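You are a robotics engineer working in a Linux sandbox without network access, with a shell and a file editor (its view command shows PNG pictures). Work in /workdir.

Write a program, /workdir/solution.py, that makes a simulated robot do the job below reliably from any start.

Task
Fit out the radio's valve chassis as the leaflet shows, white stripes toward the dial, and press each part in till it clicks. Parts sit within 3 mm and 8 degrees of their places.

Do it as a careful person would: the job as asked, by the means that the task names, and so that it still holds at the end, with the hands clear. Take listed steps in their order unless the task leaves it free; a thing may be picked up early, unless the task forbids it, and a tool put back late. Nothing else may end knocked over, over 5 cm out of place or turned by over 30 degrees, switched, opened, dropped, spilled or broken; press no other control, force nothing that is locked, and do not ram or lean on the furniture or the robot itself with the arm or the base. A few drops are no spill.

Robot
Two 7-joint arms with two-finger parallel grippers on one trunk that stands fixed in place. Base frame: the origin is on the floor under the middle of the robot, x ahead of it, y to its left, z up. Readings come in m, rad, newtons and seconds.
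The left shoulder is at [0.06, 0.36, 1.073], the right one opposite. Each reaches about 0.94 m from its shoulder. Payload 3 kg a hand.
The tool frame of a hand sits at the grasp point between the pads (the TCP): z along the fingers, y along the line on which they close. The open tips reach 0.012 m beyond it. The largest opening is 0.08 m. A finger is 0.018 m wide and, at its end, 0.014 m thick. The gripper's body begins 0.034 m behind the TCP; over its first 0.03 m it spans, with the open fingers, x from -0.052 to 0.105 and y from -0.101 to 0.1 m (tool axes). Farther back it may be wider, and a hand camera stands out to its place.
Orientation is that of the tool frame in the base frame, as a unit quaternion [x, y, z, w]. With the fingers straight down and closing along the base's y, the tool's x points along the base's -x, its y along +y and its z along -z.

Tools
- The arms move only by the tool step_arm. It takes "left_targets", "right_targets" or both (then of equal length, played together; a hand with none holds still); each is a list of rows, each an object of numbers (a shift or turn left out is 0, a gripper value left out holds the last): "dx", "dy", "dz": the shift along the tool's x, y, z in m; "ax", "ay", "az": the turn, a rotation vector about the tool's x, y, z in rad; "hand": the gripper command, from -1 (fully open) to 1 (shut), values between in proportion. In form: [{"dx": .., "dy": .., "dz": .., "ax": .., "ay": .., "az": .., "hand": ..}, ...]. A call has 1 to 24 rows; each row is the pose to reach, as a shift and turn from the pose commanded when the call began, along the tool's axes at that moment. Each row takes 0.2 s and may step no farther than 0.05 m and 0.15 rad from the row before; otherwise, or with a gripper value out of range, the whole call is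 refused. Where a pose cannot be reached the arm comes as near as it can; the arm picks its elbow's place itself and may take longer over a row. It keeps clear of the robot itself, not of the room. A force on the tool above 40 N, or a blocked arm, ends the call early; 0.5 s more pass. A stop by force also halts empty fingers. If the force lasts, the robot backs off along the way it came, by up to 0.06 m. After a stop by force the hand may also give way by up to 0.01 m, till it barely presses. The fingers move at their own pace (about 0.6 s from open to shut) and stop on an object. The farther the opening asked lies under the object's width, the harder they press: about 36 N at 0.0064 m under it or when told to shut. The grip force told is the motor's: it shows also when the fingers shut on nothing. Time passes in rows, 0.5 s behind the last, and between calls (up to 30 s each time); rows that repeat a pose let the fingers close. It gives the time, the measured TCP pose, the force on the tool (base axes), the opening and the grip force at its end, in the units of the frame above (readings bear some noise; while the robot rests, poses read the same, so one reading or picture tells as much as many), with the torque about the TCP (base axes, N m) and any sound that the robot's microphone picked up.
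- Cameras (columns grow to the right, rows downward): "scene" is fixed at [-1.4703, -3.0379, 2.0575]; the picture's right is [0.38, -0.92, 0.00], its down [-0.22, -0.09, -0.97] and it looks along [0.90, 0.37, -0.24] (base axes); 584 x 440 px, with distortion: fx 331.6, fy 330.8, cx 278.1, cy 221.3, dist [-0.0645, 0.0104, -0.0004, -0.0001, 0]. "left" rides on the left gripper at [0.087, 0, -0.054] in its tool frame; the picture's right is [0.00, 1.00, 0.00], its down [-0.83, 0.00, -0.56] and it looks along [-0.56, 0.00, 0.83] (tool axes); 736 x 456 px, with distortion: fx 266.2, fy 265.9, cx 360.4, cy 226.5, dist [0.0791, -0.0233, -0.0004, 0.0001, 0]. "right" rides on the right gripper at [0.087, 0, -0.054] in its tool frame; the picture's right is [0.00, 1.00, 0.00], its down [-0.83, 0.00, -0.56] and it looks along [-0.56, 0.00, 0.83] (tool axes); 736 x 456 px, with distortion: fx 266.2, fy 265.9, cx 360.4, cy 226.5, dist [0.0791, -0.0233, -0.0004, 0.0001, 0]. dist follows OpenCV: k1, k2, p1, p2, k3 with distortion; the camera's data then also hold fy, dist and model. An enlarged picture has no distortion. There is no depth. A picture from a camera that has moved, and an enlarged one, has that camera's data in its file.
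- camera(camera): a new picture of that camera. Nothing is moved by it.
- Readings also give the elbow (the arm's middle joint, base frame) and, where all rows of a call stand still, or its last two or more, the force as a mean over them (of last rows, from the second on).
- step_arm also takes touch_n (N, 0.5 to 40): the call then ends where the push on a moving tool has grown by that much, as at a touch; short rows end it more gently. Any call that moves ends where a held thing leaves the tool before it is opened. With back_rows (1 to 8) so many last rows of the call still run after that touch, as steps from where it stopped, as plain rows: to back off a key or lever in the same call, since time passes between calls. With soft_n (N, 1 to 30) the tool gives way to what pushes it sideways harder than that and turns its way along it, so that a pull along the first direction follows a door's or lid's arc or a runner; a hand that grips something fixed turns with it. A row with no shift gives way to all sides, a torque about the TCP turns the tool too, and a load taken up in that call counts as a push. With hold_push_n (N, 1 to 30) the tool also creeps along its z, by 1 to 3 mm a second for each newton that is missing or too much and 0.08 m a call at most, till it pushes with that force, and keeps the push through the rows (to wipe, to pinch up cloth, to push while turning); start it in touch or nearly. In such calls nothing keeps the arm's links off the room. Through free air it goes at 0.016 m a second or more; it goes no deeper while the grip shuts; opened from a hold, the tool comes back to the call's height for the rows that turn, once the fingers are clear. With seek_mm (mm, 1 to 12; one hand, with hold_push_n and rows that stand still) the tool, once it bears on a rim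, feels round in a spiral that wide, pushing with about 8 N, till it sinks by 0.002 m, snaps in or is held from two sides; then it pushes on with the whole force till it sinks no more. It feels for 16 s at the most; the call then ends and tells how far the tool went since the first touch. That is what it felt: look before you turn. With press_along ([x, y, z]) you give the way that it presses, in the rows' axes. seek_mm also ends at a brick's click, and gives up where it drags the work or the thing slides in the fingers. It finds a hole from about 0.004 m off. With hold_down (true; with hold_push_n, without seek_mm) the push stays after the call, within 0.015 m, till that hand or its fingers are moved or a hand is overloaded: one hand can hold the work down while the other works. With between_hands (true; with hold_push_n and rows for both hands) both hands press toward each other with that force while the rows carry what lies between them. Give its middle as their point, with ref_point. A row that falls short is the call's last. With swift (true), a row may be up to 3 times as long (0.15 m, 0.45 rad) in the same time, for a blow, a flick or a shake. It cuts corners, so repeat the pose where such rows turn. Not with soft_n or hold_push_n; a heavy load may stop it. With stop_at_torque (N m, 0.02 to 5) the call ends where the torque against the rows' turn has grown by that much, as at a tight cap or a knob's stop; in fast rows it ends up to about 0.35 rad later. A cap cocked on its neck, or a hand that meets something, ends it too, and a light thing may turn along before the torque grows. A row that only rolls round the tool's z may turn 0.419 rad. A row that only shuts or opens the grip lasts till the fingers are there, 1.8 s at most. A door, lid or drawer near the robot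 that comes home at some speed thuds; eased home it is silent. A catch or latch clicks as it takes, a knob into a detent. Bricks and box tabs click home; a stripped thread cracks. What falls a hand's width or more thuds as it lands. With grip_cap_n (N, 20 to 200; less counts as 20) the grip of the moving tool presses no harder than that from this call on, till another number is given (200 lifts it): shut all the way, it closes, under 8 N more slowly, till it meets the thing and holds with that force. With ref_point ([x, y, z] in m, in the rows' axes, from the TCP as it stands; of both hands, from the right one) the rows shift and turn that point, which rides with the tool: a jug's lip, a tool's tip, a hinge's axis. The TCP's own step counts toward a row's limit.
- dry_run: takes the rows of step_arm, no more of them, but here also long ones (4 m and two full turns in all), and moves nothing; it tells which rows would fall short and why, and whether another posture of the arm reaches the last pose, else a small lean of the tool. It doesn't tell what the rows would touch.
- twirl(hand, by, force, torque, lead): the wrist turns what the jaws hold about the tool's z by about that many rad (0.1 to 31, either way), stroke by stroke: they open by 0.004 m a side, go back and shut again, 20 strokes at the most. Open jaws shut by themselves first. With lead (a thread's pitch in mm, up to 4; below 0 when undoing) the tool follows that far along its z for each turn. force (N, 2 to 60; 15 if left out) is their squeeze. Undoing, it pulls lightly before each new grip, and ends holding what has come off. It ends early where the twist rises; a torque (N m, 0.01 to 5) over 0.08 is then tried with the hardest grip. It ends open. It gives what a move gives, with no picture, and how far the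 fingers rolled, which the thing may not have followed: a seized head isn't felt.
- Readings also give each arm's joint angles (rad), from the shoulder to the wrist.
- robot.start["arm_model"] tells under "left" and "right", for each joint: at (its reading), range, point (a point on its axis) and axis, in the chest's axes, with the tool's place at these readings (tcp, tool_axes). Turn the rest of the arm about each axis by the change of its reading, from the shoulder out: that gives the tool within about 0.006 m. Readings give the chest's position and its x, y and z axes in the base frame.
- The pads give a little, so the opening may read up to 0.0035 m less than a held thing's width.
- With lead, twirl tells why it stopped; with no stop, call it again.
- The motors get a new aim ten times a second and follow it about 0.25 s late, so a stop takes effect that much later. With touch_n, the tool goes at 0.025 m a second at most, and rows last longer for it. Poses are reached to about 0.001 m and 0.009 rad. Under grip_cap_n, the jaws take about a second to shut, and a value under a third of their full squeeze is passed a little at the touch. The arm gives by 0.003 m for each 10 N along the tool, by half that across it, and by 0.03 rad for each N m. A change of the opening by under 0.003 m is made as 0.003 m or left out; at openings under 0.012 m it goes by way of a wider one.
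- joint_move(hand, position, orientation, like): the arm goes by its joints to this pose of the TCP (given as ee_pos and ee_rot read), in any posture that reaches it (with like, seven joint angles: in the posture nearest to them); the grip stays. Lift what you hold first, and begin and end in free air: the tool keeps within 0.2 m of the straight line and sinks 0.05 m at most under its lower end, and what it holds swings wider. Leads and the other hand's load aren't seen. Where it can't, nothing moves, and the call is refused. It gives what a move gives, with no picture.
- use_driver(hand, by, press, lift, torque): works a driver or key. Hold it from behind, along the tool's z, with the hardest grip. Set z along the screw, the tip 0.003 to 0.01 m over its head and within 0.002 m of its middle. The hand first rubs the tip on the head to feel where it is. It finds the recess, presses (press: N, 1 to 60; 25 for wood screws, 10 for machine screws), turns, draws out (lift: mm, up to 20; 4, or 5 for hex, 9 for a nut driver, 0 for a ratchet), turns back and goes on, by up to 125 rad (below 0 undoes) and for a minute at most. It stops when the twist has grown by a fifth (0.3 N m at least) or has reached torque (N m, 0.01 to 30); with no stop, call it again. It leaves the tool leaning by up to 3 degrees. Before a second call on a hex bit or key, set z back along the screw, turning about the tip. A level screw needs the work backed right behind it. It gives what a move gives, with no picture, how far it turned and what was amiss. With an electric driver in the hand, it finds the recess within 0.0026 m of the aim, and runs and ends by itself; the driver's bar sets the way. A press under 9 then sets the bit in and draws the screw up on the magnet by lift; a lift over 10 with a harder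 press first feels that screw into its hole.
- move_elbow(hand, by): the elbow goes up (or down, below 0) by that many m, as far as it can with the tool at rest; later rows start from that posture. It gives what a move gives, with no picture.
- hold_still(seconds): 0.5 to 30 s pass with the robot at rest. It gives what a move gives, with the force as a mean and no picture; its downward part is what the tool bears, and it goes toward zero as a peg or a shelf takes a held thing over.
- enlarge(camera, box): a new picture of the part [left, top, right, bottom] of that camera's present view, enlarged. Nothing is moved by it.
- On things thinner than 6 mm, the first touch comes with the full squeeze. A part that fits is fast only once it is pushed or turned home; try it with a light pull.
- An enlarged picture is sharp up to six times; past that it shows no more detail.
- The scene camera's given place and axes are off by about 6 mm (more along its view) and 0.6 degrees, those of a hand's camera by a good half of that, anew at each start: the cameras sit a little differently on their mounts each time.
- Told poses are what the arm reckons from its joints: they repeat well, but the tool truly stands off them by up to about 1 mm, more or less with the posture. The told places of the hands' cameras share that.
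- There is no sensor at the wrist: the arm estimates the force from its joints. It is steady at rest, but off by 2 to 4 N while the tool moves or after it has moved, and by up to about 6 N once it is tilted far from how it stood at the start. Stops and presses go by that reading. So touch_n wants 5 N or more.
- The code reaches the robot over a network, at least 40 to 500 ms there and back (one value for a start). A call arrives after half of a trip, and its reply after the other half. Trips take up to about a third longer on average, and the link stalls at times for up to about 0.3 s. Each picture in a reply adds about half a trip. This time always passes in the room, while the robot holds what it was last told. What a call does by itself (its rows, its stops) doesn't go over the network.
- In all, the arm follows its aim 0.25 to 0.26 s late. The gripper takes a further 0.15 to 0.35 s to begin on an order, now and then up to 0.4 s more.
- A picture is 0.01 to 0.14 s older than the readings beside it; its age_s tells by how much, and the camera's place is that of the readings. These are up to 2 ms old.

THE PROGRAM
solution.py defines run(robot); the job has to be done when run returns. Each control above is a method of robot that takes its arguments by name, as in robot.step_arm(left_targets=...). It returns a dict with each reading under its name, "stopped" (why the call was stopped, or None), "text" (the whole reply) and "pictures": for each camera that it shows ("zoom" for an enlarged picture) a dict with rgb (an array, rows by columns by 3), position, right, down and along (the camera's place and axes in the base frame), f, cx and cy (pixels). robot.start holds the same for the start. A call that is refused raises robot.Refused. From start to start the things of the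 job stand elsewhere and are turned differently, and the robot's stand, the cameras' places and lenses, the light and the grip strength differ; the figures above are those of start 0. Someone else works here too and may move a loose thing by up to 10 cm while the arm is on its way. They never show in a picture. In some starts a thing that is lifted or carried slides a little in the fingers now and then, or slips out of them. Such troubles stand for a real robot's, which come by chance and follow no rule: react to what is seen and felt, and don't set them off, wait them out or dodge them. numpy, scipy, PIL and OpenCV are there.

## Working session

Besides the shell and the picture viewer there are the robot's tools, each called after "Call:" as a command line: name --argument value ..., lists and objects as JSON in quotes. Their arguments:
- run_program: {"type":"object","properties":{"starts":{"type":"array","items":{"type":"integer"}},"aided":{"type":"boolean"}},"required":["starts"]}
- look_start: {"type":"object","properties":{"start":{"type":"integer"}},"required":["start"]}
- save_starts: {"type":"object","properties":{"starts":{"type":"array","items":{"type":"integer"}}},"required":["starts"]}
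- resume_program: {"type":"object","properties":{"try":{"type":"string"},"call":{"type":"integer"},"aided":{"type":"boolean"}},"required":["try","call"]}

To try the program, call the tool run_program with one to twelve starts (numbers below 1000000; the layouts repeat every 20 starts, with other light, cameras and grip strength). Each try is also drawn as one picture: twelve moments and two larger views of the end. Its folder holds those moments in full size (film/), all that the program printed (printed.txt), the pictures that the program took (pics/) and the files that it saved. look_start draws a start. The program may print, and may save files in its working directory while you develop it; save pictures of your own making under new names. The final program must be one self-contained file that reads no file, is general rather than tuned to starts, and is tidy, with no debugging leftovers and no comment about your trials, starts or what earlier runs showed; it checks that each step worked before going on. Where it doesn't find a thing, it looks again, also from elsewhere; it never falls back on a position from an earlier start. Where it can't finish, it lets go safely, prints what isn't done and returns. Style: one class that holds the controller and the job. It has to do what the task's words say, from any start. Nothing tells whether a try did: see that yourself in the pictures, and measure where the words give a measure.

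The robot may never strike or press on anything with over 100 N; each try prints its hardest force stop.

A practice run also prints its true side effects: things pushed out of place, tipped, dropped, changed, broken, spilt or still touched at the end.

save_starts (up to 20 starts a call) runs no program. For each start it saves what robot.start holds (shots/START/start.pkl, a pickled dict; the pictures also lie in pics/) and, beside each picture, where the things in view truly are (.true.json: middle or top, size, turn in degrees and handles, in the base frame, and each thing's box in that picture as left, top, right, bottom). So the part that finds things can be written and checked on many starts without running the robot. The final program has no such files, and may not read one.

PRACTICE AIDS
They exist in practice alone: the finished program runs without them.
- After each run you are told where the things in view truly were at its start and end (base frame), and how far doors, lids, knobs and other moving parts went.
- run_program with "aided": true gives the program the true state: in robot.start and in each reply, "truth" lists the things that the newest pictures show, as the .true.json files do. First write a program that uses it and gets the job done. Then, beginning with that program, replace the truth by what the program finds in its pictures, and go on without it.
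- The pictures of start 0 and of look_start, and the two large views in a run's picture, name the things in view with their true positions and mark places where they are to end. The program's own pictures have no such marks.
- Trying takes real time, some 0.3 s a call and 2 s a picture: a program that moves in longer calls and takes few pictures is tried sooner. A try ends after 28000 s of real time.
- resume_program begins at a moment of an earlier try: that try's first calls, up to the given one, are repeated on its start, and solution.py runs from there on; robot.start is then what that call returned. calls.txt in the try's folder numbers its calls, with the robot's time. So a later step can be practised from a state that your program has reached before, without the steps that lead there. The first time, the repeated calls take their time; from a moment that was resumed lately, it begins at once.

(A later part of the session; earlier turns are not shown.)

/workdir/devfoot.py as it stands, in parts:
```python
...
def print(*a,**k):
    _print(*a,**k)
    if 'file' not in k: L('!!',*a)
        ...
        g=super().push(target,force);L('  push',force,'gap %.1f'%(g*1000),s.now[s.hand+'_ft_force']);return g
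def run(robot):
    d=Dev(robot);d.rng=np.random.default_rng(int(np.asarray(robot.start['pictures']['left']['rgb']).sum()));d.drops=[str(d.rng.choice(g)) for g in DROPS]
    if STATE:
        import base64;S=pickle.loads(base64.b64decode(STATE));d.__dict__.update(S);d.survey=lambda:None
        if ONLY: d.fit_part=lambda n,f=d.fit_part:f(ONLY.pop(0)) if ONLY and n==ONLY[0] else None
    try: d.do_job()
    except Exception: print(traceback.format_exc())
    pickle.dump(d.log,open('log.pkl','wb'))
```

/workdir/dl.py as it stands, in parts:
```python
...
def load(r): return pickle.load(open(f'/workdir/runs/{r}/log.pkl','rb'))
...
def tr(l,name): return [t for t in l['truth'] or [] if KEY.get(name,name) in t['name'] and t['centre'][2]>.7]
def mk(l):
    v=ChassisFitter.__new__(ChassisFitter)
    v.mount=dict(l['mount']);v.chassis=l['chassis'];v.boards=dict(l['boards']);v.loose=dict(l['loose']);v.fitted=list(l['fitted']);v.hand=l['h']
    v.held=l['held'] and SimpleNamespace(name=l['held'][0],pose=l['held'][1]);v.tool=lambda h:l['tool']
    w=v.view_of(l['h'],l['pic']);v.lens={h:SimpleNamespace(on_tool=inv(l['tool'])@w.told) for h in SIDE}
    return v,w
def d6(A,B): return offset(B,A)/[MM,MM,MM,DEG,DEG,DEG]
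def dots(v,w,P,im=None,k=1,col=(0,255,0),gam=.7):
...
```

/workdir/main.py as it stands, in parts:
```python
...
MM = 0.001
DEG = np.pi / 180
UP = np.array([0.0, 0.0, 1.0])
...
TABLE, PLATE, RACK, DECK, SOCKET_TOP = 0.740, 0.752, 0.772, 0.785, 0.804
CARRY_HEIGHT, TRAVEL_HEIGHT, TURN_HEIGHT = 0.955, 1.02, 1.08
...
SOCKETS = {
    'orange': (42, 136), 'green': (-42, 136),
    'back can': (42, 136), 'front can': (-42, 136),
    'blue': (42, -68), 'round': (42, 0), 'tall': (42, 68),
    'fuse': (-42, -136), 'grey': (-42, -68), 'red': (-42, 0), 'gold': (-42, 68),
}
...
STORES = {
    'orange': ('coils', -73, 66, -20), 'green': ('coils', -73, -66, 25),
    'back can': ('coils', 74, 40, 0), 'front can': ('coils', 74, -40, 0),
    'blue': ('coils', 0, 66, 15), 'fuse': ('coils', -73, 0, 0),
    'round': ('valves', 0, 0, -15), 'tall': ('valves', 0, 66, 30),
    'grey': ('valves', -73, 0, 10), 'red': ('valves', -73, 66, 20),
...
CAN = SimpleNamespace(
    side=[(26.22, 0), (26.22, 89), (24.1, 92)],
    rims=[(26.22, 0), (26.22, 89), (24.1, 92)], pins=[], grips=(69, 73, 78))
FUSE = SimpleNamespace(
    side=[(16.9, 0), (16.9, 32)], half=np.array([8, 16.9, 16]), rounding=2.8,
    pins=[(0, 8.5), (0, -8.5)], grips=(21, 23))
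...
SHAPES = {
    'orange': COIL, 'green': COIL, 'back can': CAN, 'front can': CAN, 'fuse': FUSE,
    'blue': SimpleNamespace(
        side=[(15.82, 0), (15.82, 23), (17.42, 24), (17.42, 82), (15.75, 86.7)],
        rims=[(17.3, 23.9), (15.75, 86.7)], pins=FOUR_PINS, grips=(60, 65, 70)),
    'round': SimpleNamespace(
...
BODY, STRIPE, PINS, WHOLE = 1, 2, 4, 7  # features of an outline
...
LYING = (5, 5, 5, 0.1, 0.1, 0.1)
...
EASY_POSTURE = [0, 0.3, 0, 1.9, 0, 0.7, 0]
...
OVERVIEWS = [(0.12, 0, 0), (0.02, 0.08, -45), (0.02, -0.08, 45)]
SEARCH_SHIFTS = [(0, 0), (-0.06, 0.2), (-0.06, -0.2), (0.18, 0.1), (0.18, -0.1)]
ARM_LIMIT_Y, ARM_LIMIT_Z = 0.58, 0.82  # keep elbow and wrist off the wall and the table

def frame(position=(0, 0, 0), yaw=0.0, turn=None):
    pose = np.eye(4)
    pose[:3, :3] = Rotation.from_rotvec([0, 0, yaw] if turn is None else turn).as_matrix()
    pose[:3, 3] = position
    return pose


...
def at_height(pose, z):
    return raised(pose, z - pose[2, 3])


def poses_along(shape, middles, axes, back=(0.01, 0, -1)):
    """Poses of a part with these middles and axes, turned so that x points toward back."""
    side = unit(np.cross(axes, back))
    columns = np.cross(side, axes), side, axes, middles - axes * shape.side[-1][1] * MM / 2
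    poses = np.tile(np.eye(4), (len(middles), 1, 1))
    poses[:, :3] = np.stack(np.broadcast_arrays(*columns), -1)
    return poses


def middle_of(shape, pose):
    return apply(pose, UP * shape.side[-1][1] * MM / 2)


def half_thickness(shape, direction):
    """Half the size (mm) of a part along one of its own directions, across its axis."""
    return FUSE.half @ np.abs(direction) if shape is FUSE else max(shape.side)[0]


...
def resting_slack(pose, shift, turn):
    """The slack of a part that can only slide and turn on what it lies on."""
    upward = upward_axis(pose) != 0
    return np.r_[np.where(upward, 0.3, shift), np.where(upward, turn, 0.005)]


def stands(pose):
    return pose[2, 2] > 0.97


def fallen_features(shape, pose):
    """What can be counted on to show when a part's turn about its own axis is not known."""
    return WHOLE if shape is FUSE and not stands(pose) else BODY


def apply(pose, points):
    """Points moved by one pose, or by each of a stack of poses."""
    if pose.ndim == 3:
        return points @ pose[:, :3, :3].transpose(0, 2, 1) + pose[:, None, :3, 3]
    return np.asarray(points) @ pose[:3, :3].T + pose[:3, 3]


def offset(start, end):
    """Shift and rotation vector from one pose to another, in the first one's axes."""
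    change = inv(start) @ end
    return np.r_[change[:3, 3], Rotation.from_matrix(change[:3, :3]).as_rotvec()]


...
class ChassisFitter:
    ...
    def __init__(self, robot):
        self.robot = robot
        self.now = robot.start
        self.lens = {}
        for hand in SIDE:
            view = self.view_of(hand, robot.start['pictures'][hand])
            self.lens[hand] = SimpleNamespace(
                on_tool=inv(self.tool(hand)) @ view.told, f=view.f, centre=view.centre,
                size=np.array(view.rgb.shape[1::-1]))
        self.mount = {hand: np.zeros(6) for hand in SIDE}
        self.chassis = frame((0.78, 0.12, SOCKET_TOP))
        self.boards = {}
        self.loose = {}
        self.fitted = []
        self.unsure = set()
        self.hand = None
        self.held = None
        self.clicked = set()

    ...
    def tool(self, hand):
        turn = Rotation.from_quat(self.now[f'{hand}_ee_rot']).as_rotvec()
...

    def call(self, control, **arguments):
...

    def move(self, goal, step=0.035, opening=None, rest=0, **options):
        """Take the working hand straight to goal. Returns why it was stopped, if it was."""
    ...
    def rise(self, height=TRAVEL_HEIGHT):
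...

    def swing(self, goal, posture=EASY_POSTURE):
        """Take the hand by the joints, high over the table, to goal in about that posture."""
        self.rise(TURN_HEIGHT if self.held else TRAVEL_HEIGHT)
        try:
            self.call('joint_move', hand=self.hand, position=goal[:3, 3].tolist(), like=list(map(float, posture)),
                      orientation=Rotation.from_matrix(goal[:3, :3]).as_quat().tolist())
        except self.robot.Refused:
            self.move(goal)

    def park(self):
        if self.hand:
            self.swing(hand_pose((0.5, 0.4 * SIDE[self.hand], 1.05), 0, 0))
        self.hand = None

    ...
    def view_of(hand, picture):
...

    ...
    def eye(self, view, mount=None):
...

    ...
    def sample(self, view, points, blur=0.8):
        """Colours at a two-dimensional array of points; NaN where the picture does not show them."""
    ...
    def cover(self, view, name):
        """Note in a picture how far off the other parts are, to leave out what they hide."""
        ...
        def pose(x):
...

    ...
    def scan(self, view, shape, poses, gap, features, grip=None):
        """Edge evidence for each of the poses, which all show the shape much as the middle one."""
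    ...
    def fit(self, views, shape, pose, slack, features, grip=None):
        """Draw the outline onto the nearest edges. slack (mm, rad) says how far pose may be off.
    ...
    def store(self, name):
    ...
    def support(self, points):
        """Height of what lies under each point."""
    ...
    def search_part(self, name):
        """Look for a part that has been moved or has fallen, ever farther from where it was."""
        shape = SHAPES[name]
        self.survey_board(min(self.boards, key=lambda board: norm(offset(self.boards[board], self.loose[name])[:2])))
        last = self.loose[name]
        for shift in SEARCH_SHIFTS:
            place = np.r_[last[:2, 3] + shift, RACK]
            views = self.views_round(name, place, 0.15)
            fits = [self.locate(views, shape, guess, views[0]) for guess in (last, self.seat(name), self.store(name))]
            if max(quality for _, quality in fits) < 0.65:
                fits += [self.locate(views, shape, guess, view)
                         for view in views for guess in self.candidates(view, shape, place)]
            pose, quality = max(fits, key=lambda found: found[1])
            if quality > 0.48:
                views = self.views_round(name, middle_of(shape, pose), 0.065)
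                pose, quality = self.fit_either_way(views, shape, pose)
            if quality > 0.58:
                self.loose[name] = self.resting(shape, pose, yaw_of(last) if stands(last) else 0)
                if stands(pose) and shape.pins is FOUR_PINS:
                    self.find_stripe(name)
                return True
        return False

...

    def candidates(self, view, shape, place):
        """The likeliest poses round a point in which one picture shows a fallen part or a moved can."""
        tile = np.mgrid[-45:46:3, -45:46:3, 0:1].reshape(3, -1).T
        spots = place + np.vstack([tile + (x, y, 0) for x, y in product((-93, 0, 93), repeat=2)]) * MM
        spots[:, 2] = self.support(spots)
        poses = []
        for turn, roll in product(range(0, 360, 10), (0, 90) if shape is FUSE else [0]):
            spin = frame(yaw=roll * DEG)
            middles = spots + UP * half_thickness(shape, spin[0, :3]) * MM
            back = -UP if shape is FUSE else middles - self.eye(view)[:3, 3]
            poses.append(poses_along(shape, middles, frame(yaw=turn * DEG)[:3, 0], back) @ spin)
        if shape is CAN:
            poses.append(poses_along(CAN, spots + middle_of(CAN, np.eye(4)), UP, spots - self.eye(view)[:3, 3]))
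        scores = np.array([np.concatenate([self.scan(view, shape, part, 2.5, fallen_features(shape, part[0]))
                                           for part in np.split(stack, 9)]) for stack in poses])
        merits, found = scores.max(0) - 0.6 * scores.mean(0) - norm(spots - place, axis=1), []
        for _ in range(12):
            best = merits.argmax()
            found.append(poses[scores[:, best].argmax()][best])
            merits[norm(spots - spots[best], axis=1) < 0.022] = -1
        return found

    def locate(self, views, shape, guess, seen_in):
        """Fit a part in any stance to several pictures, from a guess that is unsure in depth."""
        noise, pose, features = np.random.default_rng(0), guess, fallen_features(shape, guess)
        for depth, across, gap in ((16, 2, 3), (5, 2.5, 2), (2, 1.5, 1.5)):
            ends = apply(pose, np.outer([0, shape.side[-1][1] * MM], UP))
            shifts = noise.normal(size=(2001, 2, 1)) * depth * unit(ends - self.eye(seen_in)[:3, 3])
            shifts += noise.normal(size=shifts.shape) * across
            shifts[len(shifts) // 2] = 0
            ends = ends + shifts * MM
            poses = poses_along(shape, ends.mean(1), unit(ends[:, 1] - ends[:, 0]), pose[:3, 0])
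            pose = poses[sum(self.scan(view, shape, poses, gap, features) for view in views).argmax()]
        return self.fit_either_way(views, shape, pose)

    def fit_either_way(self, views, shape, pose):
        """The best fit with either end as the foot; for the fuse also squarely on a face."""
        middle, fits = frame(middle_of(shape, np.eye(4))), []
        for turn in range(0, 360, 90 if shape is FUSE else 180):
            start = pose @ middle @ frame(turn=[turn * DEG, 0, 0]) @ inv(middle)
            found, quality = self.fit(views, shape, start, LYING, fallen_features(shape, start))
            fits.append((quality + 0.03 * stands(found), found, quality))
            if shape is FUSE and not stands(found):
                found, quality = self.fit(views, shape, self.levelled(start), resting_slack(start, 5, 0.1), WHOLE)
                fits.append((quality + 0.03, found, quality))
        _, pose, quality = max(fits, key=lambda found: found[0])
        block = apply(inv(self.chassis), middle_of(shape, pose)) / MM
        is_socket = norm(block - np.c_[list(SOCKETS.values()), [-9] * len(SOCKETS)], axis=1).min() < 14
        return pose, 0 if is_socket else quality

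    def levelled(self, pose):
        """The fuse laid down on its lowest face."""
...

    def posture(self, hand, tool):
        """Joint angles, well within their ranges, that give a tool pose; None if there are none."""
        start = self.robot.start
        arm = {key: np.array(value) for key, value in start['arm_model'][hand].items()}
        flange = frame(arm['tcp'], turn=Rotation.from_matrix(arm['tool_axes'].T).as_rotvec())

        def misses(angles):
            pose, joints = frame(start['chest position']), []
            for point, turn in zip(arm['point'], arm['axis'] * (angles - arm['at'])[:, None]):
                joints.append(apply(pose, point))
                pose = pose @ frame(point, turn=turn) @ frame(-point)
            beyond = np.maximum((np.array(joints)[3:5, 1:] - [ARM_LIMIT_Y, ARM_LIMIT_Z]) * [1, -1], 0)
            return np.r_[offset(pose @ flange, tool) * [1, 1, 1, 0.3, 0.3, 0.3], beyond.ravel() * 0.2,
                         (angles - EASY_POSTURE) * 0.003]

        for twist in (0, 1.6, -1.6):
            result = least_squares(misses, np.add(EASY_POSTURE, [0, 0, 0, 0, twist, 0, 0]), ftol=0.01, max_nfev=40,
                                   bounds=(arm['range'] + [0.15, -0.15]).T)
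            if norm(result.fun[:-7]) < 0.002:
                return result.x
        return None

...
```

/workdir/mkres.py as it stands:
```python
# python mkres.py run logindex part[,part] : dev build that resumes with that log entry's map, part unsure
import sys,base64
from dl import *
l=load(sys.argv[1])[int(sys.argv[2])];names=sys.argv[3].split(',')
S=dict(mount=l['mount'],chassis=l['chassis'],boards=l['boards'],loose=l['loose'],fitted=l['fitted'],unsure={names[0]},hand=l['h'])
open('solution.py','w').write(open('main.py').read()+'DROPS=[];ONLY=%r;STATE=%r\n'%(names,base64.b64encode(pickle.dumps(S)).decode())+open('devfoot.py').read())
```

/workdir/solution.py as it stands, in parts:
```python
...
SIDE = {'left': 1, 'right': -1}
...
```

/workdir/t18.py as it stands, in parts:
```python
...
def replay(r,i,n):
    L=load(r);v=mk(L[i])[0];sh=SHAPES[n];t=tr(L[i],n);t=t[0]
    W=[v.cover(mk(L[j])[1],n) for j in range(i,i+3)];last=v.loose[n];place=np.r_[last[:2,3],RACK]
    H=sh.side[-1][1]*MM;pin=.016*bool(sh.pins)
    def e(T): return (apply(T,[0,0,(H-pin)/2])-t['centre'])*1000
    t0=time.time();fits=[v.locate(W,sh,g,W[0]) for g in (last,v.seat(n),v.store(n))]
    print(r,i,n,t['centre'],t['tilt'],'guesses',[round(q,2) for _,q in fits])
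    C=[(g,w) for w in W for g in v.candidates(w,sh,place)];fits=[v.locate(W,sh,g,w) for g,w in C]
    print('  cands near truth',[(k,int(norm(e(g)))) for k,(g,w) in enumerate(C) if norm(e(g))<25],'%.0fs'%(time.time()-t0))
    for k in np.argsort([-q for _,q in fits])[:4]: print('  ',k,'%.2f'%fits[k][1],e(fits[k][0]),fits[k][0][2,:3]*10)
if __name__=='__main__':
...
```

View /workdir/v/a.png

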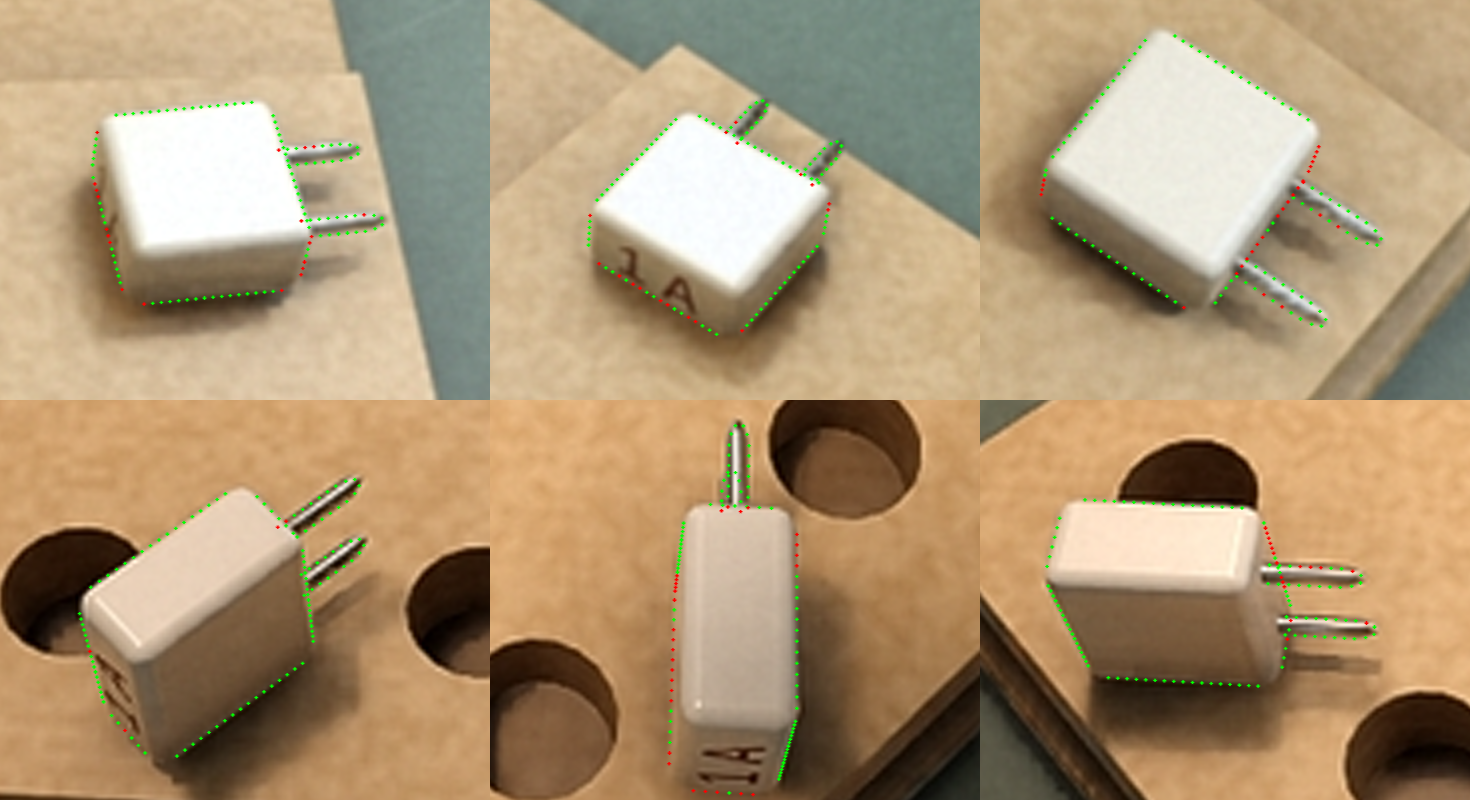

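```bash
cd /workdir && cat > ed.py <<'E'
s=open('/workdir/main.py').read()
def rep(a,b,n=1):
    global s
    assert s.count(a)==n,(s.count(a),a)
    s=s.replace(a,b)
def block(a,b,new):
    global s
    i=s.index(a);j=s.index(b,i);s=s[:i]+new+s[j:]
def save():
    compile(s,'main','exec');open('/workdir/main.py','w').write(s)
E
python - <<'E'
from ed import *
block("    def candidates(","    def locate(",'''    def candidates(self, views, shape, place):
        """The likeliest poses round a point of a fallen part or a moved can, each with a picture
        that shows it: by all pictures together, and by each alone in case the part lies propped up."""
        tile = np.mgrid[-45:46:3, -45:46:3, 0:1].reshape(3, -1).T
        spots = place + np.vstack([tile + (x, y, 0) for x, y in product((-93, 0, 93), repeat=2)]) * MM
        spots[:, 2] = self.support(spots)
        poses = [poses_along(CAN, spots + middle_of(CAN, np.eye(4)), UP)] if shape is CAN else []
        for turn, roll in product(range(0, 360, 10), (0, 90) if shape is FUSE else [0]):
            spin = frame(yaw=roll * DEG)
            middles = spots + UP * half_thickness(shape, spin[0, :3]) * MM
            poses.append(poses_along(shape, middles, frame(yaw=turn * DEG)[:3, 0]) @ spin)
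        by_view = np.array([[np.concatenate([self.scan(view, shape, part, 2.2, fallen_features(shape, part[0]))
                                             for part in np.split(stack, 9)]) for stack in poses] for view in views])
        for scores, view in zip([by_view.mean(0), *by_view], [views[0], *views]):
            merits = scores.max(0) - 0.6 * scores.mean(0) - 0.6 * norm(spots - place, axis=1)
            for _ in range(10):
                best = merits.argmax()
                yield poses[scores[:, best].argmax()][best], view
                merits[norm(spots - spots[best], axis=1) < 0.018] = -1

''')
rep("""                fits += [self.locate(views, shape, guess, view)
                         for view in views for guess in self.candidates(view, shape, place)]
""","""                fits += [self.locate(views, shape, *guess) for guess in self.candidates(views, shape, place)]
""")
rep("back=(0.01, 0, -1)","back=(0.001, 0, -1)")
save()
E
sed -i 's/C=\[(g,w) for w in W for g in v.candidates(w,sh,place)\]/C=list(v.candidates(W,sh,place))/' t18.py; OMP_NUM_THREADS=1 python t18.py | sed 's/np.float64//g'; cat t10.py | head -30
```

```text
018_start4 177 fuse [0.613, 0.128, 0.748] 90 guesses [(0.71), (0.59), (0.0)]
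  cands near truth [(0, 0), (10, 10), (25, 1), (36, 0)] 31s
   25 0.72 [-0.6  0.4  0.3] [-10.  -0.   0.]
   0 0.71 [-0.6  0.4  0.3] [-10.  -0.   0.]
   10 0.71 [-0.6  0.4  0.3] [-10.  -0.   0.]
   36 0.71 [-0.6  0.4  0.3] [-10.  -0.   0.]
018_start3 70 fuse [0.649, -0.176, 0.789] 90 guesses [(0.36), (0.53), (0.3)]
  cands near truth [(5, 23), (11, 18), (12, 20), (18, 17), (20, 7), (25, 23)] 32s
   4 0.53 [-26.7   9.1 -39.2] [ 0.6 -7.6  6.4]
   31 0.52 [-39.3 -92.4 -32.8] [-0.8  9.5  3.1]
   30 0.51 [-26.4  19.6 -31.1] [ 0.4 10.   0.2]
   23 0.51 [-37.7 -65.5 -31.5] [-0.9 -9.9 -0.6]
018_start4 157 fuse [0.729, -0.226, 0.78] 90 guesses [(0.2), (0.49), (0.29)]
  cands near truth [(9, 1), (16, 0), (25, 1), (38, 9)] 30s
   25 0.78 [-0.6 -0.2  0.2] [-10.  -0.   0.]
   16 0.78 [-0.6 -0.2  0.2] [-10.  -0.   0.]
   38 0.56 [ 5.5  4.9 -7.8] [-0.4 10.   0.4]
   9 0.55 [ 11.1 -11.2   0.2] [-10.   0.   0.]
018_start7 99 fuse [0.748, -0.288, 0.78] 90 guesses [(0.35), (0.47), (0.3)]
  cands near truth [] 31s
   27 0.54 [-120.2  126.2  -16.3] [2.9 7.2 6.3]
   33 0.51 [-118.8   62.8  -17.1] [ 2.8 -7.7  5.7]
   34 0.51 [-117.9   41.2  -17.4] [ 2.7 -8.   5.3]
   4 0.51 [-120.1  109.5  -18.7] [-2.5 -6.7  7. ]
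from dl import *
cases=[]
for r in sorted(glob.glob('runs/01[56]_*')):
    L=load(r[5:]);O=[i for i,l in enumerate(L) if l['tag'].startswith('overview') and 'None' not in l['tag']]
    for i in O[::3]: cases.append((r[5:],i,L[i:i+3],L[i]['tag'].split(' ',1)[1]))
cases.append(('014_start6',23,load('014_start6')[23:26],'back can'));cases.append(('013_start14',60,load('013_start14')[60:63],'fuse'))
main.KK=float(sys.argv[1]);HIDE=1;main.RR=float(sys.argv[2])
for r,i,ls,n in cases:
    v,_=mk(ls[0]);sh=SHAPES[n];P=at_height(v.loose[n],.78)[:3,3];ts=tr(ls[0],n);t=min(ts,key=lambda t:norm(t['centre'][:2]-P[:2])) if ts else None
    if t and t['tilt']<5 and sh is not CAN or sh is CAN and t['tilt']<5 and i>15: continue
    if not t or abs(t['centre']-P)[:2].max()>.13: continue
    t0=time.time();V=[v.cover(v.view_of(l['h'],l['pic']),n) if HIDE else v.view_of(l['h'],l['pic']) for l in ls]
    F=sorted([v.locate(V,sh,c,v.eye(w)[:3,3]) for w in V for c in v.candidates(w,sh,P)],key=lambda f:-f[1])
    cen=lambda T:apply(T,UP*(sh.side[-1][1]-16*bool(sh.pins))/2000)
    T,q=F[0];ok=[bool(t) and norm(cen(f[0])-t['centre'])<.012 for f in F]
    print(r[9:],n[:5],'%.2f/%d/%.2f;'%(max([0]+[f[1] for f,o in zip(F,ok) if o]),sum(ok),max([0]+[f[1] for f,o in zip(F,ok) if not o])),end=' ',flush=True)
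print()
```

```bash
cd /workdir && python - <<'E'
from ed import *
rep("""        for scores, view in zip([by_view.mean(0), *by_view], [views[0], *views]):
            merits = scores.max(0) - 0.6 * scores.mean(0) - 0.6 * norm(spots - place, axis=1)
""","""        prior = -0.6 * norm(spots - place, axis=1)
        if shape is FUSE:  # it is white, so it has more blue in it than the wood and the table
            tops = (spots + UP * 0.024).reshape(9, -1, 3)
            blue = np.nan_to_num([self.sample(view, tops, 6)[..., 2].ravel() for view in views]).mean(0)
            prior += 0.6 * blue / np.quantile(blue, 0.99)
        for scores, view in zip([by_view.mean(0), *by_view], [views[0], *views]):
            merits = scores.max(0) - 0.6 * scores.mean(0) + prior
""")
rep("""        block = apply(inv(self.chassis), middle_of(shape, pose)) / MM
        is_socket = norm(block - np.c_[list(SOCKETS.values()), [-9] * len(SOCKETS)], axis=1).min() < 14
        return pose, 0 if is_socket else quality
""","""        return pose, quality * self.possible(shape, pose)

    def possible(self, shape, pose):
        \"\"\"Whether a part can be there: neither sunk into its support nor within a socket.\"\"\"
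        middle = middle_of(shape, pose)
        sockets = apply(self.chassis, np.c_[list(SOCKETS.values()), [-9] * len(SOCKETS)] * MM)
        around = middle + np.mgrid[-1:2, -1:2, 0:1].reshape(3, -1).T * 0.008
        return middle[2] > self.support(around).min() + 0.004 and norm(sockets - middle, axis=1).min() > 0.014
""")
save()
E
OMP_NUM_THREADS=1 python t18.py | sed 's/np.float64//g'
cat > t10.py <<'E'
from dl import *
from multiprocessing import Pool
def one(c):
    r,i,n=c;ls=load(r)[i:i+3]
    v,_=mk(ls[0]);sh=SHAPES[n];P=at_height(v.loose[n],RACK)[:3,3];ts=tr(ls[0],n);t=min(ts,key=lambda t:norm(t['centre'][:2]-P[:2])) if ts else None
    if t and t['tilt']<5 and sh is not CAN or sh is CAN and t['tilt']<5 and i>15: return ''
    if not t or abs(t['centre']-P)[:2].max()>.13: return ''
    V=[v.cover(v.view_of(l['h'],l['pic']),n) for l in ls]
    F=sorted([v.locate(V,sh,*c) for c in v.candidates(V,sh,P)],key=lambda f:-f[1])
    cen=lambda T:apply(T,UP*(sh.side[-1][1]-16*bool(sh.pins))/2000)
    ok=[bool(t) and norm(cen(f[0])-t['centre'])<.012 for f in F]
    return '%s %s %.2f/%d/%.2f; '%(r[9:],n[:5],max([0]+[f[1] for f,o in zip(F,ok) if o]),sum(ok),max([0]+[f[1] for f,o in zip(F,ok) if not o]))
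cases=[]
for r in sorted(glob.glob('runs/01[56]_*')):
    L=load(r[5:]);O=[i for i,l in enumerate(L) if l['tag'].startswith('overview') and 'None' not in l['tag']]
    for i in O[::3]: cases.append((r[5:],i,L[i]['tag'].split(' ',1)[1]))
cases+=[('014_start6',23,'back can'),('013_start14',60,'fuse'),('018_start7',18,'green')]
print(''.join(Pool(2).map(one,cases,1)))
E
OMP_NUM_THREADS=1 timeout 500 python t10.py
```

```text
018_start4 177 fuse [0.613, 0.128, 0.748] 90 guesses [(0.71), (0.59), (0.0)]
  cands near truth [(0, 0), (10, 14), (20, 1), (27, 23), (30, 0)] 33s
   20 0.72 [-0.6  0.4  0.3] [-10.  -0.   0.]
   0 0.71 [-0.6  0.4  0.3] [-10.  -0.   0.]
   30 0.71 [-0.6  0.4  0.3] [-10.  -0.   0.]
   10 0.50 [ -5.4  -0.5 -10.7] [-0.9  1.5  9.8]
018_start3 70 fuse [0.649, -0.176, 0.789] 90 guesses [(0.36), (0.53), (0.3)]
  cands near truth [(0, 0), (5, 9), (10, 13), (20, 3), (30, 12)] 41s
   20 0.74 [-0.3 -0.2  1.3] [-0.  10.  -0.6]
   0 0.71 [-4.8  4.8 -7. ] [ 0.3  0.5 10. ]
   5 0.40 [-3.9 -8.9 10.7] [-10.   -0.1   0.8]
   28 0.36 [-28.4 -42.1   3.3] [0.5 5.  8.7]
0 front 0.68/5/0.36; 0 round 0.50/2/0.42; 1 round 0.65/3/0.42; 2 blue 0.00/0/0.46; 3 front 0.71/4/0.39; 10 blue 0.76/5/0.45; 10 grey 0.80/4/0.42; 12 blue 0.77/5/0.56; 12 gold 0.80/3/0.41; 13 orang 0.76/4/0.49; 13 gold 0.65/4/0.44; 13 round 0.69/3/0.54; 25 orang 0.84/3/0.57; 8 red 0.78/5/0.45; 9 blue 0.00/0/0.41; 9 grey 0.76/3/0.45; 6 back  0.76/4/0.46; 14 fuse 0.85/13/0.76; 
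```

```bash
cd /workdir && python - <<'E'
from ed import *
block("    def fit_either_way(","    def levelled(",'''    def fit_either_way(self, views, shape, pose):
        """The best fit with either end as the foot; for the fuse also squarely on a face."""
        middle, fits = frame(middle_of(shape, np.eye(4))), []
        for turn in range(0, 360, 90 if shape is FUSE else 180):
            start = pose @ middle @ frame(turn=[turn * DEG, 0, 0]) @ inv(middle)
            found, quality = self.fit(views, shape, start, LYING, fallen_features(shape, start))
            fits.append((found, quality + 0.03 * stands(found)))
            if shape is FUSE and not stands(found):
                found, quality = self.fit(views, shape, self.levelled(start), resting_slack(start, 5, 0.1), WHOLE)
                fits.append((found, quality + 0.03))
        return max([found for found in fits if self.possible(shape, found[0])],
                   key=lambda found: found[1], default=(pose, 0))

    def possible(self, shape, pose):
        """Whether a part can be there: not sunk into its support or a socket, and its pins in the open."""
        middle = middle_of(shape, pose)
        floor = self.support(middle + np.mgrid[-1:2, -1:2, 0:1].reshape(3, -1).T * 0.008).min()
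        sockets = apply(self.chassis, np.c_[list(SOCKETS.values()), [-9] * len(SOCKETS)] * MM)
        if stands(pose) and shape.pins and pose[2, 3] < floor + 0.012:
            return min(norm(offset(self.store(name), pose)[:2]) for name in STORES) < 0.008
        return middle[2] > floor + 0.004 and norm(sockets - middle, axis=1).min() > 0.014

''')
save()
E
sed -i "s/fits\[k\]\[0\]\[2,:3\]\*10)/fits[k][0][2,:3]*10,flush=True)/; s/\[:4\]: print/[:3]: print/" t18.py; OMP_NUM_THREADS=1 python t18.py | sed 's/np.float64//g'; python mkres.py 018_start4 163 fuse
```

```text
018_start4 177 fuse [0.613, 0.128, 0.748] 90 guesses [(0.74), (0.62), (0.03)]
  cands near truth [(0, 0), (10, 14), (20, 1), (27, 23), (30, 0)] 30s
   20 0.75 [-0.6  0.4  0.3] [-10.  -0.   0.]
   0 0.74 [-0.6  0.4  0.3] [-10.  -0.   0.]
   30 0.74 [-0.6  0.4  0.3] [-10.  -0.   0.]
018_start4 157 fuse [0.729, -0.226, 0.78] 90 guesses [(0.2), (0.52), (0.32)]
  cands near truth [(0, 3), (1, 18), (2, 14), (3, 22), (9, 14), (10, 5), (11, 12), (12, 13), (13, 22), (14, 18), (20, 2), (21, 15), (22, 19), (23, 21), (30, 9), (31, 18), (32, 11), (34, 23)] 30s
   20 0.81 [-0.6 -0.2  0.2] [-10.  -0.   0.]
   10 0.81 [-0.6 -0.2  0.2] [-10.  -0.   0.]
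   0 0.58 [ 11.1 -11.2   0.2] [-10.  -0.   0.]
018_start7 99 fuse [0.748, -0.288, 0.78] 90 guesses [(0.15), (0.5), (0.3)]
  cands near truth [(0, 11), (1, 18), (2, 19), (10, 12), (11, 7), (12, 19), (16, 15), (20, 11), (21, 18), (22, 18), (30, 9), (31, 23), (39, 20)] 31s
   0 0.73 [-0.4  0.2  0. ] [-10.   0.   0.]
   20 0.66 [-0.6  0.3  0.1] [-10.   0.   0.]
   1 0.48 [-9.   1.1  9.1] [ 0. 10.  0.]
018_start3 70 fuse [0.649, -0.176, 0.789] 90 guesses [(0.33), (0.56), (0.32)]
  cands near truth [(0, 0), (5, 9), (10, 13), (20, 3), (30, 12)] 31s
   20 0.74 [-0.3 -0.2  1.3] [-0.  10.  -0.6]
   0 0.74 [-0.3 -0.2  1.3] [-0.  10.  -0.6]
   26 0.41 [-6.5  7.8 -0.1] [  0. -10.  -0.]
```

Call:
resume_program --try "018_start4" --call 575 --aided true

```text
start 4: the program crashed; ended at 1053 s after 0 calls; force stops 0; side effects: none; picture: runs/019_start4/film.png
truly, at the start (base frame, m): valve chassis middle [0.766, 0.131, 0.79], turned -91.0 degrees; gold radio valve middle [0.705, 0.384, 0.805], turned -109.0 degrees; red radio valve middle [0.69, 0.515, 0.8], turned -64.0 degrees; grey radio valve middle [0.698, 0.45, 0.808], turned -74.0 degrees; tall clear radio valve middle [0.763, 0.523, 0.818], turned -54.0 degrees; round clear radio valve middle [0.77, 0.458, 0.806], turned -99.0 degrees; green coil middle [0.656, -0.264, 0.797], turned -71.0 degrees; orange coil middle [0.67, -0.132, 0.797], turned -116.0 degrees; blue capacitor middle [0.743, -0.14, 0.806], turned -81.0 degrees; white fuse plug middle [0.663, -0.198, 0.78], turned -96.0 degrees; screening can middle [0.813, -0.174, 0.798], turned -96.0 degrees; screening can middle [0.805, -0.254, 0.798], turned -96.0 degrees; coil board middle [0.736, -0.206, 0.756], turned -96.0 degrees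; valve board middle [0.77, 0.458, 0.756], turned -84.0 degrees
truly, at the end (base frame, m): valve chassis middle [0.766, 0.131, 0.79], turned -91.0 degrees; gold radio valve middle [0.705, 0.384, 0.805], turned -109.0 degrees; red radio valve middle [0.69, 0.515, 0.8], turned -64.0 degrees; grey radio valve middle [0.698, 0.45, 0.808], turned -74.0 degrees; tall clear radio valve middle [0.815, 0.198, 0.85], turned -91.0 degrees; round clear radio valve middle [0.814, 0.131, 0.838], turned -91.0 degrees; orange coil middle [0.817, 0.266, 0.829], turned -91.0 degrees; blue capacitor middle [0.813, 0.062, 0.838], turned -90.0 degrees; white fuse plug middle [0.613, 0.13, 0.748], turned 90.0 degrees; screening can middle [0.817, 0.266, 0.831], turned -91.0 degrees; screening can middle [0.733, 0.268, 0.831], turned -95.0 degrees; valve board middle [0.77, 0.458, 0.756], turned -84.0 degrees; coil board middle [0.736, -0.206, 0.756], turned -96.0 degrees
truly, parts that move: book mailer front wall turns from 90 (shut) to 0 (open) degrees: 0 at the start, 0 to 0 on the way, 0 at the end
Traceback (most recent call last):
  File "solution.py", line 1263, in run
    d=Dev(robot);d.rng=np.random.default_rng(int(np.asarray(robot.start['pictures']['left']['rgb']).sum()));d.drops=[str(d.rng.choice(g)) for g in DROPS]
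  File "solution.py", line 196, in __init__
    view = self.view_of(hand, robot.start['pictures'][hand])
                              ~~~~~~~~~~~~~~~~~~~~~~~^^^^^^
KeyError: 'left'
```

```bash
cd /workdir && ls shots | tr '\n' ' '; python - <<'E'
s=open('devfoot.py').read()
s=s.replace("def run(robot):\n","def run(robot):\n    if STATE:\n        robot.start['pictures']={h:robot.camera(camera=h)['pictures'][h] for h in SIDE};robot.start.setdefault('arm_model',ARM)\n")
open('devfoot.py','w').write(s)
s=open('mkres.py').read()
s=s.replace("+'DROPS=[]","+'ARM=%r\\n'%pickle.load(open(sorted(glob.glob('shots/*/start.pkl'))[0],'rb'))['arm_model']+'DROPS=[]")
open('mkres.py','w').write(s)
E
python mkres.py 018_start4 163 fuse; python -m py_compile solution.py; grep -c array\( solution.py; grep '^ARM=' solution.py | cut -c1-200
```

```text
0 1 10 11 12 13 14 15 16 17 18 19 2 3 4 5 6 7 8 9 20
ARM={'left': {'at': [0.14451, -0.34941, 0.15533, 2.51345, 0.06266, 0.97442, 0.25203], 'range': [[-2.86234, 2.86234], [-1.72788, 1.72788], [-2.86234, 2.86234], [0.10472, 3.03687], [-2.86234, 2.86234], 
```

Call:
resume_program --try "018_start4" --call 575 --aided true

```text
start 4: the program ran to its end; ended at 1264 s after 39 calls; force stops 0; side effects: none; picture: runs/020_start4/film.png
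truly, at the start (base frame, m): valve chassis middle [0.766, 0.131, 0.79], turned -91.0 degrees; gold radio valve middle [0.705, 0.384, 0.805], turned -109.0 degrees; red radio valve middle [0.69, 0.515, 0.8], turned -64.0 degrees; grey radio valve middle [0.698, 0.45, 0.808], turned -74.0 degrees; tall clear radio valve middle [0.763, 0.523, 0.818], turned -54.0 degrees; round clear radio valve middle [0.77, 0.458, 0.806], turned -99.0 degrees; green coil middle [0.656, -0.264, 0.797], turned -71.0 degrees; orange coil middle [0.67, -0.132, 0.797], turned -116.0 degrees; blue capacitor middle [0.743, -0.14, 0.806], turned -81.0 degrees; white fuse plug middle [0.663, -0.198, 0.78], turned -96.0 degrees; screening can middle [0.813, -0.174, 0.798], turned -96.0 degrees; screening can middle [0.805, -0.254, 0.798], turned -96.0 degrees; coil board middle [0.736, -0.206, 0.756], turned -96.0 degrees; valve board middle [0.77, 0.458, 0.756], turned -84.0 degrees
truly, at the end (base frame, m): valve chassis middle [0.766, 0.131, 0.79], turned -91.0 degrees; gold radio valve middle [0.705, 0.384, 0.805], turned -109.0 degrees; red radio valve middle [0.69, 0.515, 0.8], turned -64.0 degrees; grey radio valve middle [0.698, 0.45, 0.808], turned -74.0 degrees; tall clear radio valve middle [0.815, 0.198, 0.85], turned -91.0 degrees; round clear radio valve middle [0.814, 0.131, 0.838], turned -91.0 degrees; blue capacitor middle [0.813, 0.062, 0.838], turned -90.0 degrees; white fuse plug middle [0.613, 0.13, 0.748], turned 90.0 degrees; screening can middle [0.817, 0.266, 0.831], turned -91.0 degrees; screening can middle [0.733, 0.268, 0.831], turned -95.0 degrees; valve board middle [0.77, 0.458, 0.756], turned -84.0 degrees; coil board middle [0.736, -0.206, 0.756],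 turned -96.0 degrees
fuse: it is not found
Not fitted: back can, fuse, grey, red, gold
```

```bash
cd /workdir && cut -c1-200 runs/020_start4/dev.txt; python - <<'E'
from dl import *
L=load('018_start4');print(L[163]['loose']['fuse'][:3,3],L[167]['loose']['fuse'][:3,3],L[163]['tag'],L[164]['tag'])
E
```

```text
  chassis [ 0.  -0.1 -0.1  0. ]
board coils [736.6 -203.7 752.0 y-6.0] # 1
  SEARCH fuse False [722.6 -220.4 780.9 y-42.6] axis [ 7.3 -6.8 -0.1] err[ 103.7 -345.    32.9] yaw137 tilt90 # 16 cpu 248
!! fuse: it is not found
!! Not fitted: back can, fuse, grey, red, gold
[ 0.7 -0.2  0.8] [0.6 0.1 0.7] sight fuse sight fuse
```

```bash
cd /workdir && python - <<'E'
from ed import *
rep("SEARCH_SHIFTS = [(0, 0), (-0.06, 0.2), (-0.06, -0.2), (0.18, 0.1), (0.18, -0.1)]\n","SEARCH_SPOTS = list(product((0.67, 0.9), (-0.34, -0.1, 0.14, 0.38, 0.62)))\n")
rep("""        for shift in SEARCH_SHIFTS:
            place = np.r_[last[:2, 3] + shift, RACK]
""","""        for spot in [last[:2, 3], *sorted(SEARCH_SPOTS, key=lambda spot: norm(spot - last[:2, 3]))]:
            place = np.r_[spot, RACK]
""")
save()
E
python mkres.py 018_start4 167 fuse
```

```text
(no output)
```

Call:
resume_program --try "018_start4" --call 575 --aided true

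```text
start 4: the program ran to its end; ended at 1232 s after 68 calls; force stops 0; side effects: none; picture: runs/021_start4/film.png
truly, at the start (base frame, m): valve chassis middle [0.766, 0.131, 0.79], turned -91.0 degrees; gold radio valve middle [0.705, 0.384, 0.805], turned -109.0 degrees; red radio valve middle [0.69, 0.515, 0.8], turned -64.0 degrees; grey radio valve middle [0.698, 0.45, 0.808], turned -74.0 degrees; tall clear radio valve middle [0.763, 0.523, 0.818], turned -54.0 degrees; round clear radio valve middle [0.77, 0.458, 0.806], turned -99.0 degrees; green coil middle [0.656, -0.264, 0.797], turned -71.0 degrees; orange coil middle [0.67, -0.132, 0.797], turned -116.0 degrees; blue capacitor middle [0.743, -0.14, 0.806], turned -81.0 degrees; white fuse plug middle [0.663, -0.198, 0.78], turned -96.0 degrees; screening can middle [0.813, -0.174, 0.798], turned -96.0 degrees; screening can middle [0.805, -0.254, 0.798], turned -96.0 degrees; coil board middle [0.736, -0.206, 0.756], turned -96.0 degrees; valve board middle [0.77, 0.458, 0.756], turned -84.0 degrees
truly, at the end (base frame, m): valve chassis middle [0.766, 0.131, 0.79], turned -91.0 degrees; gold radio valve middle [0.705, 0.384, 0.805], turned -109.0 degrees; red radio valve middle [0.69, 0.515, 0.8], turned -64.0 degrees; grey radio valve middle [0.698, 0.45, 0.808], turned -74.0 degrees; tall clear radio valve middle [0.815, 0.198, 0.85], turned -91.0 degrees; round clear radio valve middle [0.814, 0.131, 0.838], turned -91.0 degrees; blue capacitor middle [0.813, 0.062, 0.838], turned -90.0 degrees; white fuse plug middle [0.657, 0.0, 0.748], turned 14.0 degrees; screening can middle [0.817, 0.266, 0.831], turned -91.0 degrees; screening can middle [0.733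, 0.268, 0.831], turned -95.0 degrees; valve board middle [0.77, 0.458, 0.756], turned -84.0 degrees; coil board middle [0.736, -0.206, 0.756], turned -96.0 degrees
truly, parts that move: book mailer front wall turns from 90 (shut) to 0 (open) degrees: 0 at the start, 0 to 0 on the way, 0 at the end
fuse: the hand did not get there (out of reach)
fuse: no hand can get at it
Not fitted: back can, fuse, grey, red, gold
```

```bash
cd /workdir && cut -c1-520 runs/021_start4/dev.txt
```

```text
   REFUSED joint_move it found no way there; nothing moved [0.6514790620434708, 0.13130363582530663, 1.05] [0.  0.3 0.  1.9 0.  0.7 0. ] [-0.105, -0.293, 0.014, 2.447, 0.003, 0.986, -0.096]
  chassis [ 0.1 -0.  -0.1  0. ]
board coils [736.6 -203.7 752.0 y-6.0] # 1
  SEARCH fuse True [621.4 130.7 748.0 y180.0] axis [-10.   0.   0.] err[16.4  0.7  0. ] yaw-0 tilt90 # 7 cpu 21
fuse left pocket h21 y0 t40 m4 cpu 1 t 1087.0
   REFUSED joint_move it found no way there; nothing moved [0.6588129764663495, -0.13039971644895565, 1.08] [ 1.2  1.1 -0.6  1.5 -0.3  0.2  1.3] [1.449, 0.251, -0.838, 1.99, 2.238, -0.412, 1.424]
!! fuse: the hand did not get there (out of reach)
  push 6 gap 15.1 [0.7, -1.3, 0.3]
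  chassis [-0.1 -0.  -0.1  0. ]
board coils [736.6 -203.7 752.0 y-6.0] # 11
  SEARCH fuse True [659.5 -7.2 747.8 y103.3] axis [-2.3  9.7 -0. ] err[  4.3 -15.   -0.2] yaw-1 tilt90 # 17 cpu 60
fuse None cpu 2 t 1226.2
!! fuse: no hand can get at it
!! Not fitted: back can, fuse, grey, red, gold
```

```bash
cd /workdir && python - <<'E'
from ed import *
block("    def swing(","    def park(",'''    def move_joints(self, goal, posture):
        try:
            self.call('joint_move', hand=self.hand, position=goal[:3, 3].tolist(), like=list(map(float, posture)),
                      orientation=Rotation.from_matrix(goal[:3, :3]).as_quat().tolist())
        except self.robot.Refused:
            return False
        return True

    def swing(self, goal, posture=EASY_POSTURE):
        """Take the hand by the joints, high over the table, to goal in about that posture.
        A way that is too long for one move is made in stages."""
        self.rise(TURN_HEIGHT if self.held else TRAVEL_HEIGHT)
        if self.move_joints(goal, posture):
            return
        places = np.linspace(self.tool(self.hand)[:3, 3], goal[:3, 3], 7)
        for place, angles in zip(places[1:-1], np.linspace(self.now[f'{self.hand}_joint angles'], posture, 7)[1:]):
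            stage = self.arm_pose(self.hand, angles)[0]
            stage[:3, 3] = place
            self.move_joints(stage, angles)
        if not self.move_joints(goal, posture):
            self.move(goal)

''')
block("    def posture(","        for twist in",'''    def arm_pose(self, hand, angles):
        """The tool's pose and the places of the joints at these joint angles."""
        arm = self.arms[hand]
        pose, joints = frame(self.robot.start['chest position']), []
        for point, turn in zip(arm['point'], arm['axis'] * (angles - arm['at'])[:, None]):
            joints.append(apply(pose, point))
            pose = pose @ frame(point, turn=turn) @ frame(-point)
        return pose @ frame(arm['tcp'], turn=Rotation.from_matrix(arm['tool_axes'].T).as_rotvec()), np.array(joints)

    def posture(self, hand, tool):
        """Joint angles, well within their ranges, that give a tool pose; None if there are none."""
        def misses(angles):
            pose, joints = self.arm_pose(hand, angles)
            beyond = np.maximum((joints[3:5, 1:] - [ARM_LIMIT_Y, ARM_LIMIT_Z]) * [1, -1], 0)
            return np.r_[offset(pose, tool) * [1, 1, 1, 0.3, 0.3, 0.3], beyond.ravel() * 0.2,
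                         (angles - EASY_POSTURE) * 0.003]

''')
rep("bounds=(arm['range'] + [0.15, -0.15]).T)","bounds=(self.arms[hand]['range'] + [0.15, -0.15]).T)")
rep("        self.mount = {hand: np.zeros(6) for hand in SIDE}\n","""        self.arms = {hand: {key: np.array(value) for key, value in robot.start['arm_model'][hand].items()}
                     for hand in SIDE}
        self.mount = {hand: np.zeros(6) for hand in SIDE}
""")
save()
s=open('dl.py').read()
s=s.replace("    return v,w\n","    v.robot=SimpleNamespace(start=ST);v.arms={h:{k:np.array(x) for k,x in ST['arm_model'][h].items()} for h in SIDE}\n    return v,w\n").replace("def mk(l):","ST=pickle.load(open('/workdir/shots/0/start.pkl','rb'))\ndef mk(l):")
open('dl.py','w').write(s)
s=open('mkres.py').read().replace("hand=l['h']","hand=sys.argv[4]")
open('mkres.py','w').write(s)
E
python mkres.py 018_start4 167 fuse right
```

```text
(no output)
```

Call:
resume_program --try "018_start4" --call 575 --aided true

```text
start 4: the program ran to its end; ended at 1238 s after 98 calls; force stops 0; side effects: none; picture: runs/022_start4/film.png
truly, at the start (base frame, m): valve chassis middle [0.766, 0.131, 0.79], turned -91.0 degrees; gold radio valve middle [0.705, 0.384, 0.805], turned -109.0 degrees; red radio valve middle [0.69, 0.515, 0.8], turned -64.0 degrees; grey radio valve middle [0.698, 0.45, 0.808], turned -74.0 degrees; tall clear radio valve middle [0.763, 0.523, 0.818], turned -54.0 degrees; round clear radio valve middle [0.77, 0.458, 0.806], turned -99.0 degrees; green coil middle [0.656, -0.264, 0.797], turned -71.0 degrees; orange coil middle [0.67, -0.132, 0.797], turned -116.0 degrees; blue capacitor middle [0.743, -0.14, 0.806], turned -81.0 degrees; white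 fuse plug middle [0.663, -0.198, 0.78], turned -96.0 degrees; screening can middle [0.813, -0.174, 0.798], turned -96.0 degrees; screening can middle [0.805, -0.254, 0.798], turned -96.0 degrees; coil board middle [0.736, -0.206, 0.756], turned -96.0 degrees; valve board middle [0.77, 0.458, 0.756], turned -84.0 degrees
truly, at the end (base frame, m): valve chassis middle [0.766, 0.131, 0.79], turned -91.0 degrees; gold radio valve middle [0.705, 0.384, 0.805], turned -109.0 degrees; red radio valve middle [0.69, 0.515, 0.8], turned -64.0 degrees; grey radio valve middle [0.698, 0.45, 0.808], turned -74.0 degrees; tall clear radio valve middle [0.815, 0.198, 0.85], turned -91.0 degrees; round clear radio valve middle [0.814, 0.131, 0.838], turned -91.0 degrees; blue capacitor middle [0.813, 0.062, 0.838], turned -90.0 degrees; white fuse plug middle [0.728, -0.004, 0.812], turned -91.0 degrees; screening can middle [0.817, 0.266, 0.831], turned -91.0 degrees; screening can middle [0.733, 0.268, 0.831], turned -95.0 degrees; valve board middle [0.77, 0.458, 0.756], turned -84.0 degrees; coil board middle [0.736, -0.206, 0.756], turned -96.0 degrees
truly, parts that move: book mailer front wall turns from 90 (shut) to 0 (open) degrees: 0 at the start, 0 to 0 on the way, 0 at the end
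Not fitted: back can, grey, red, gold
```

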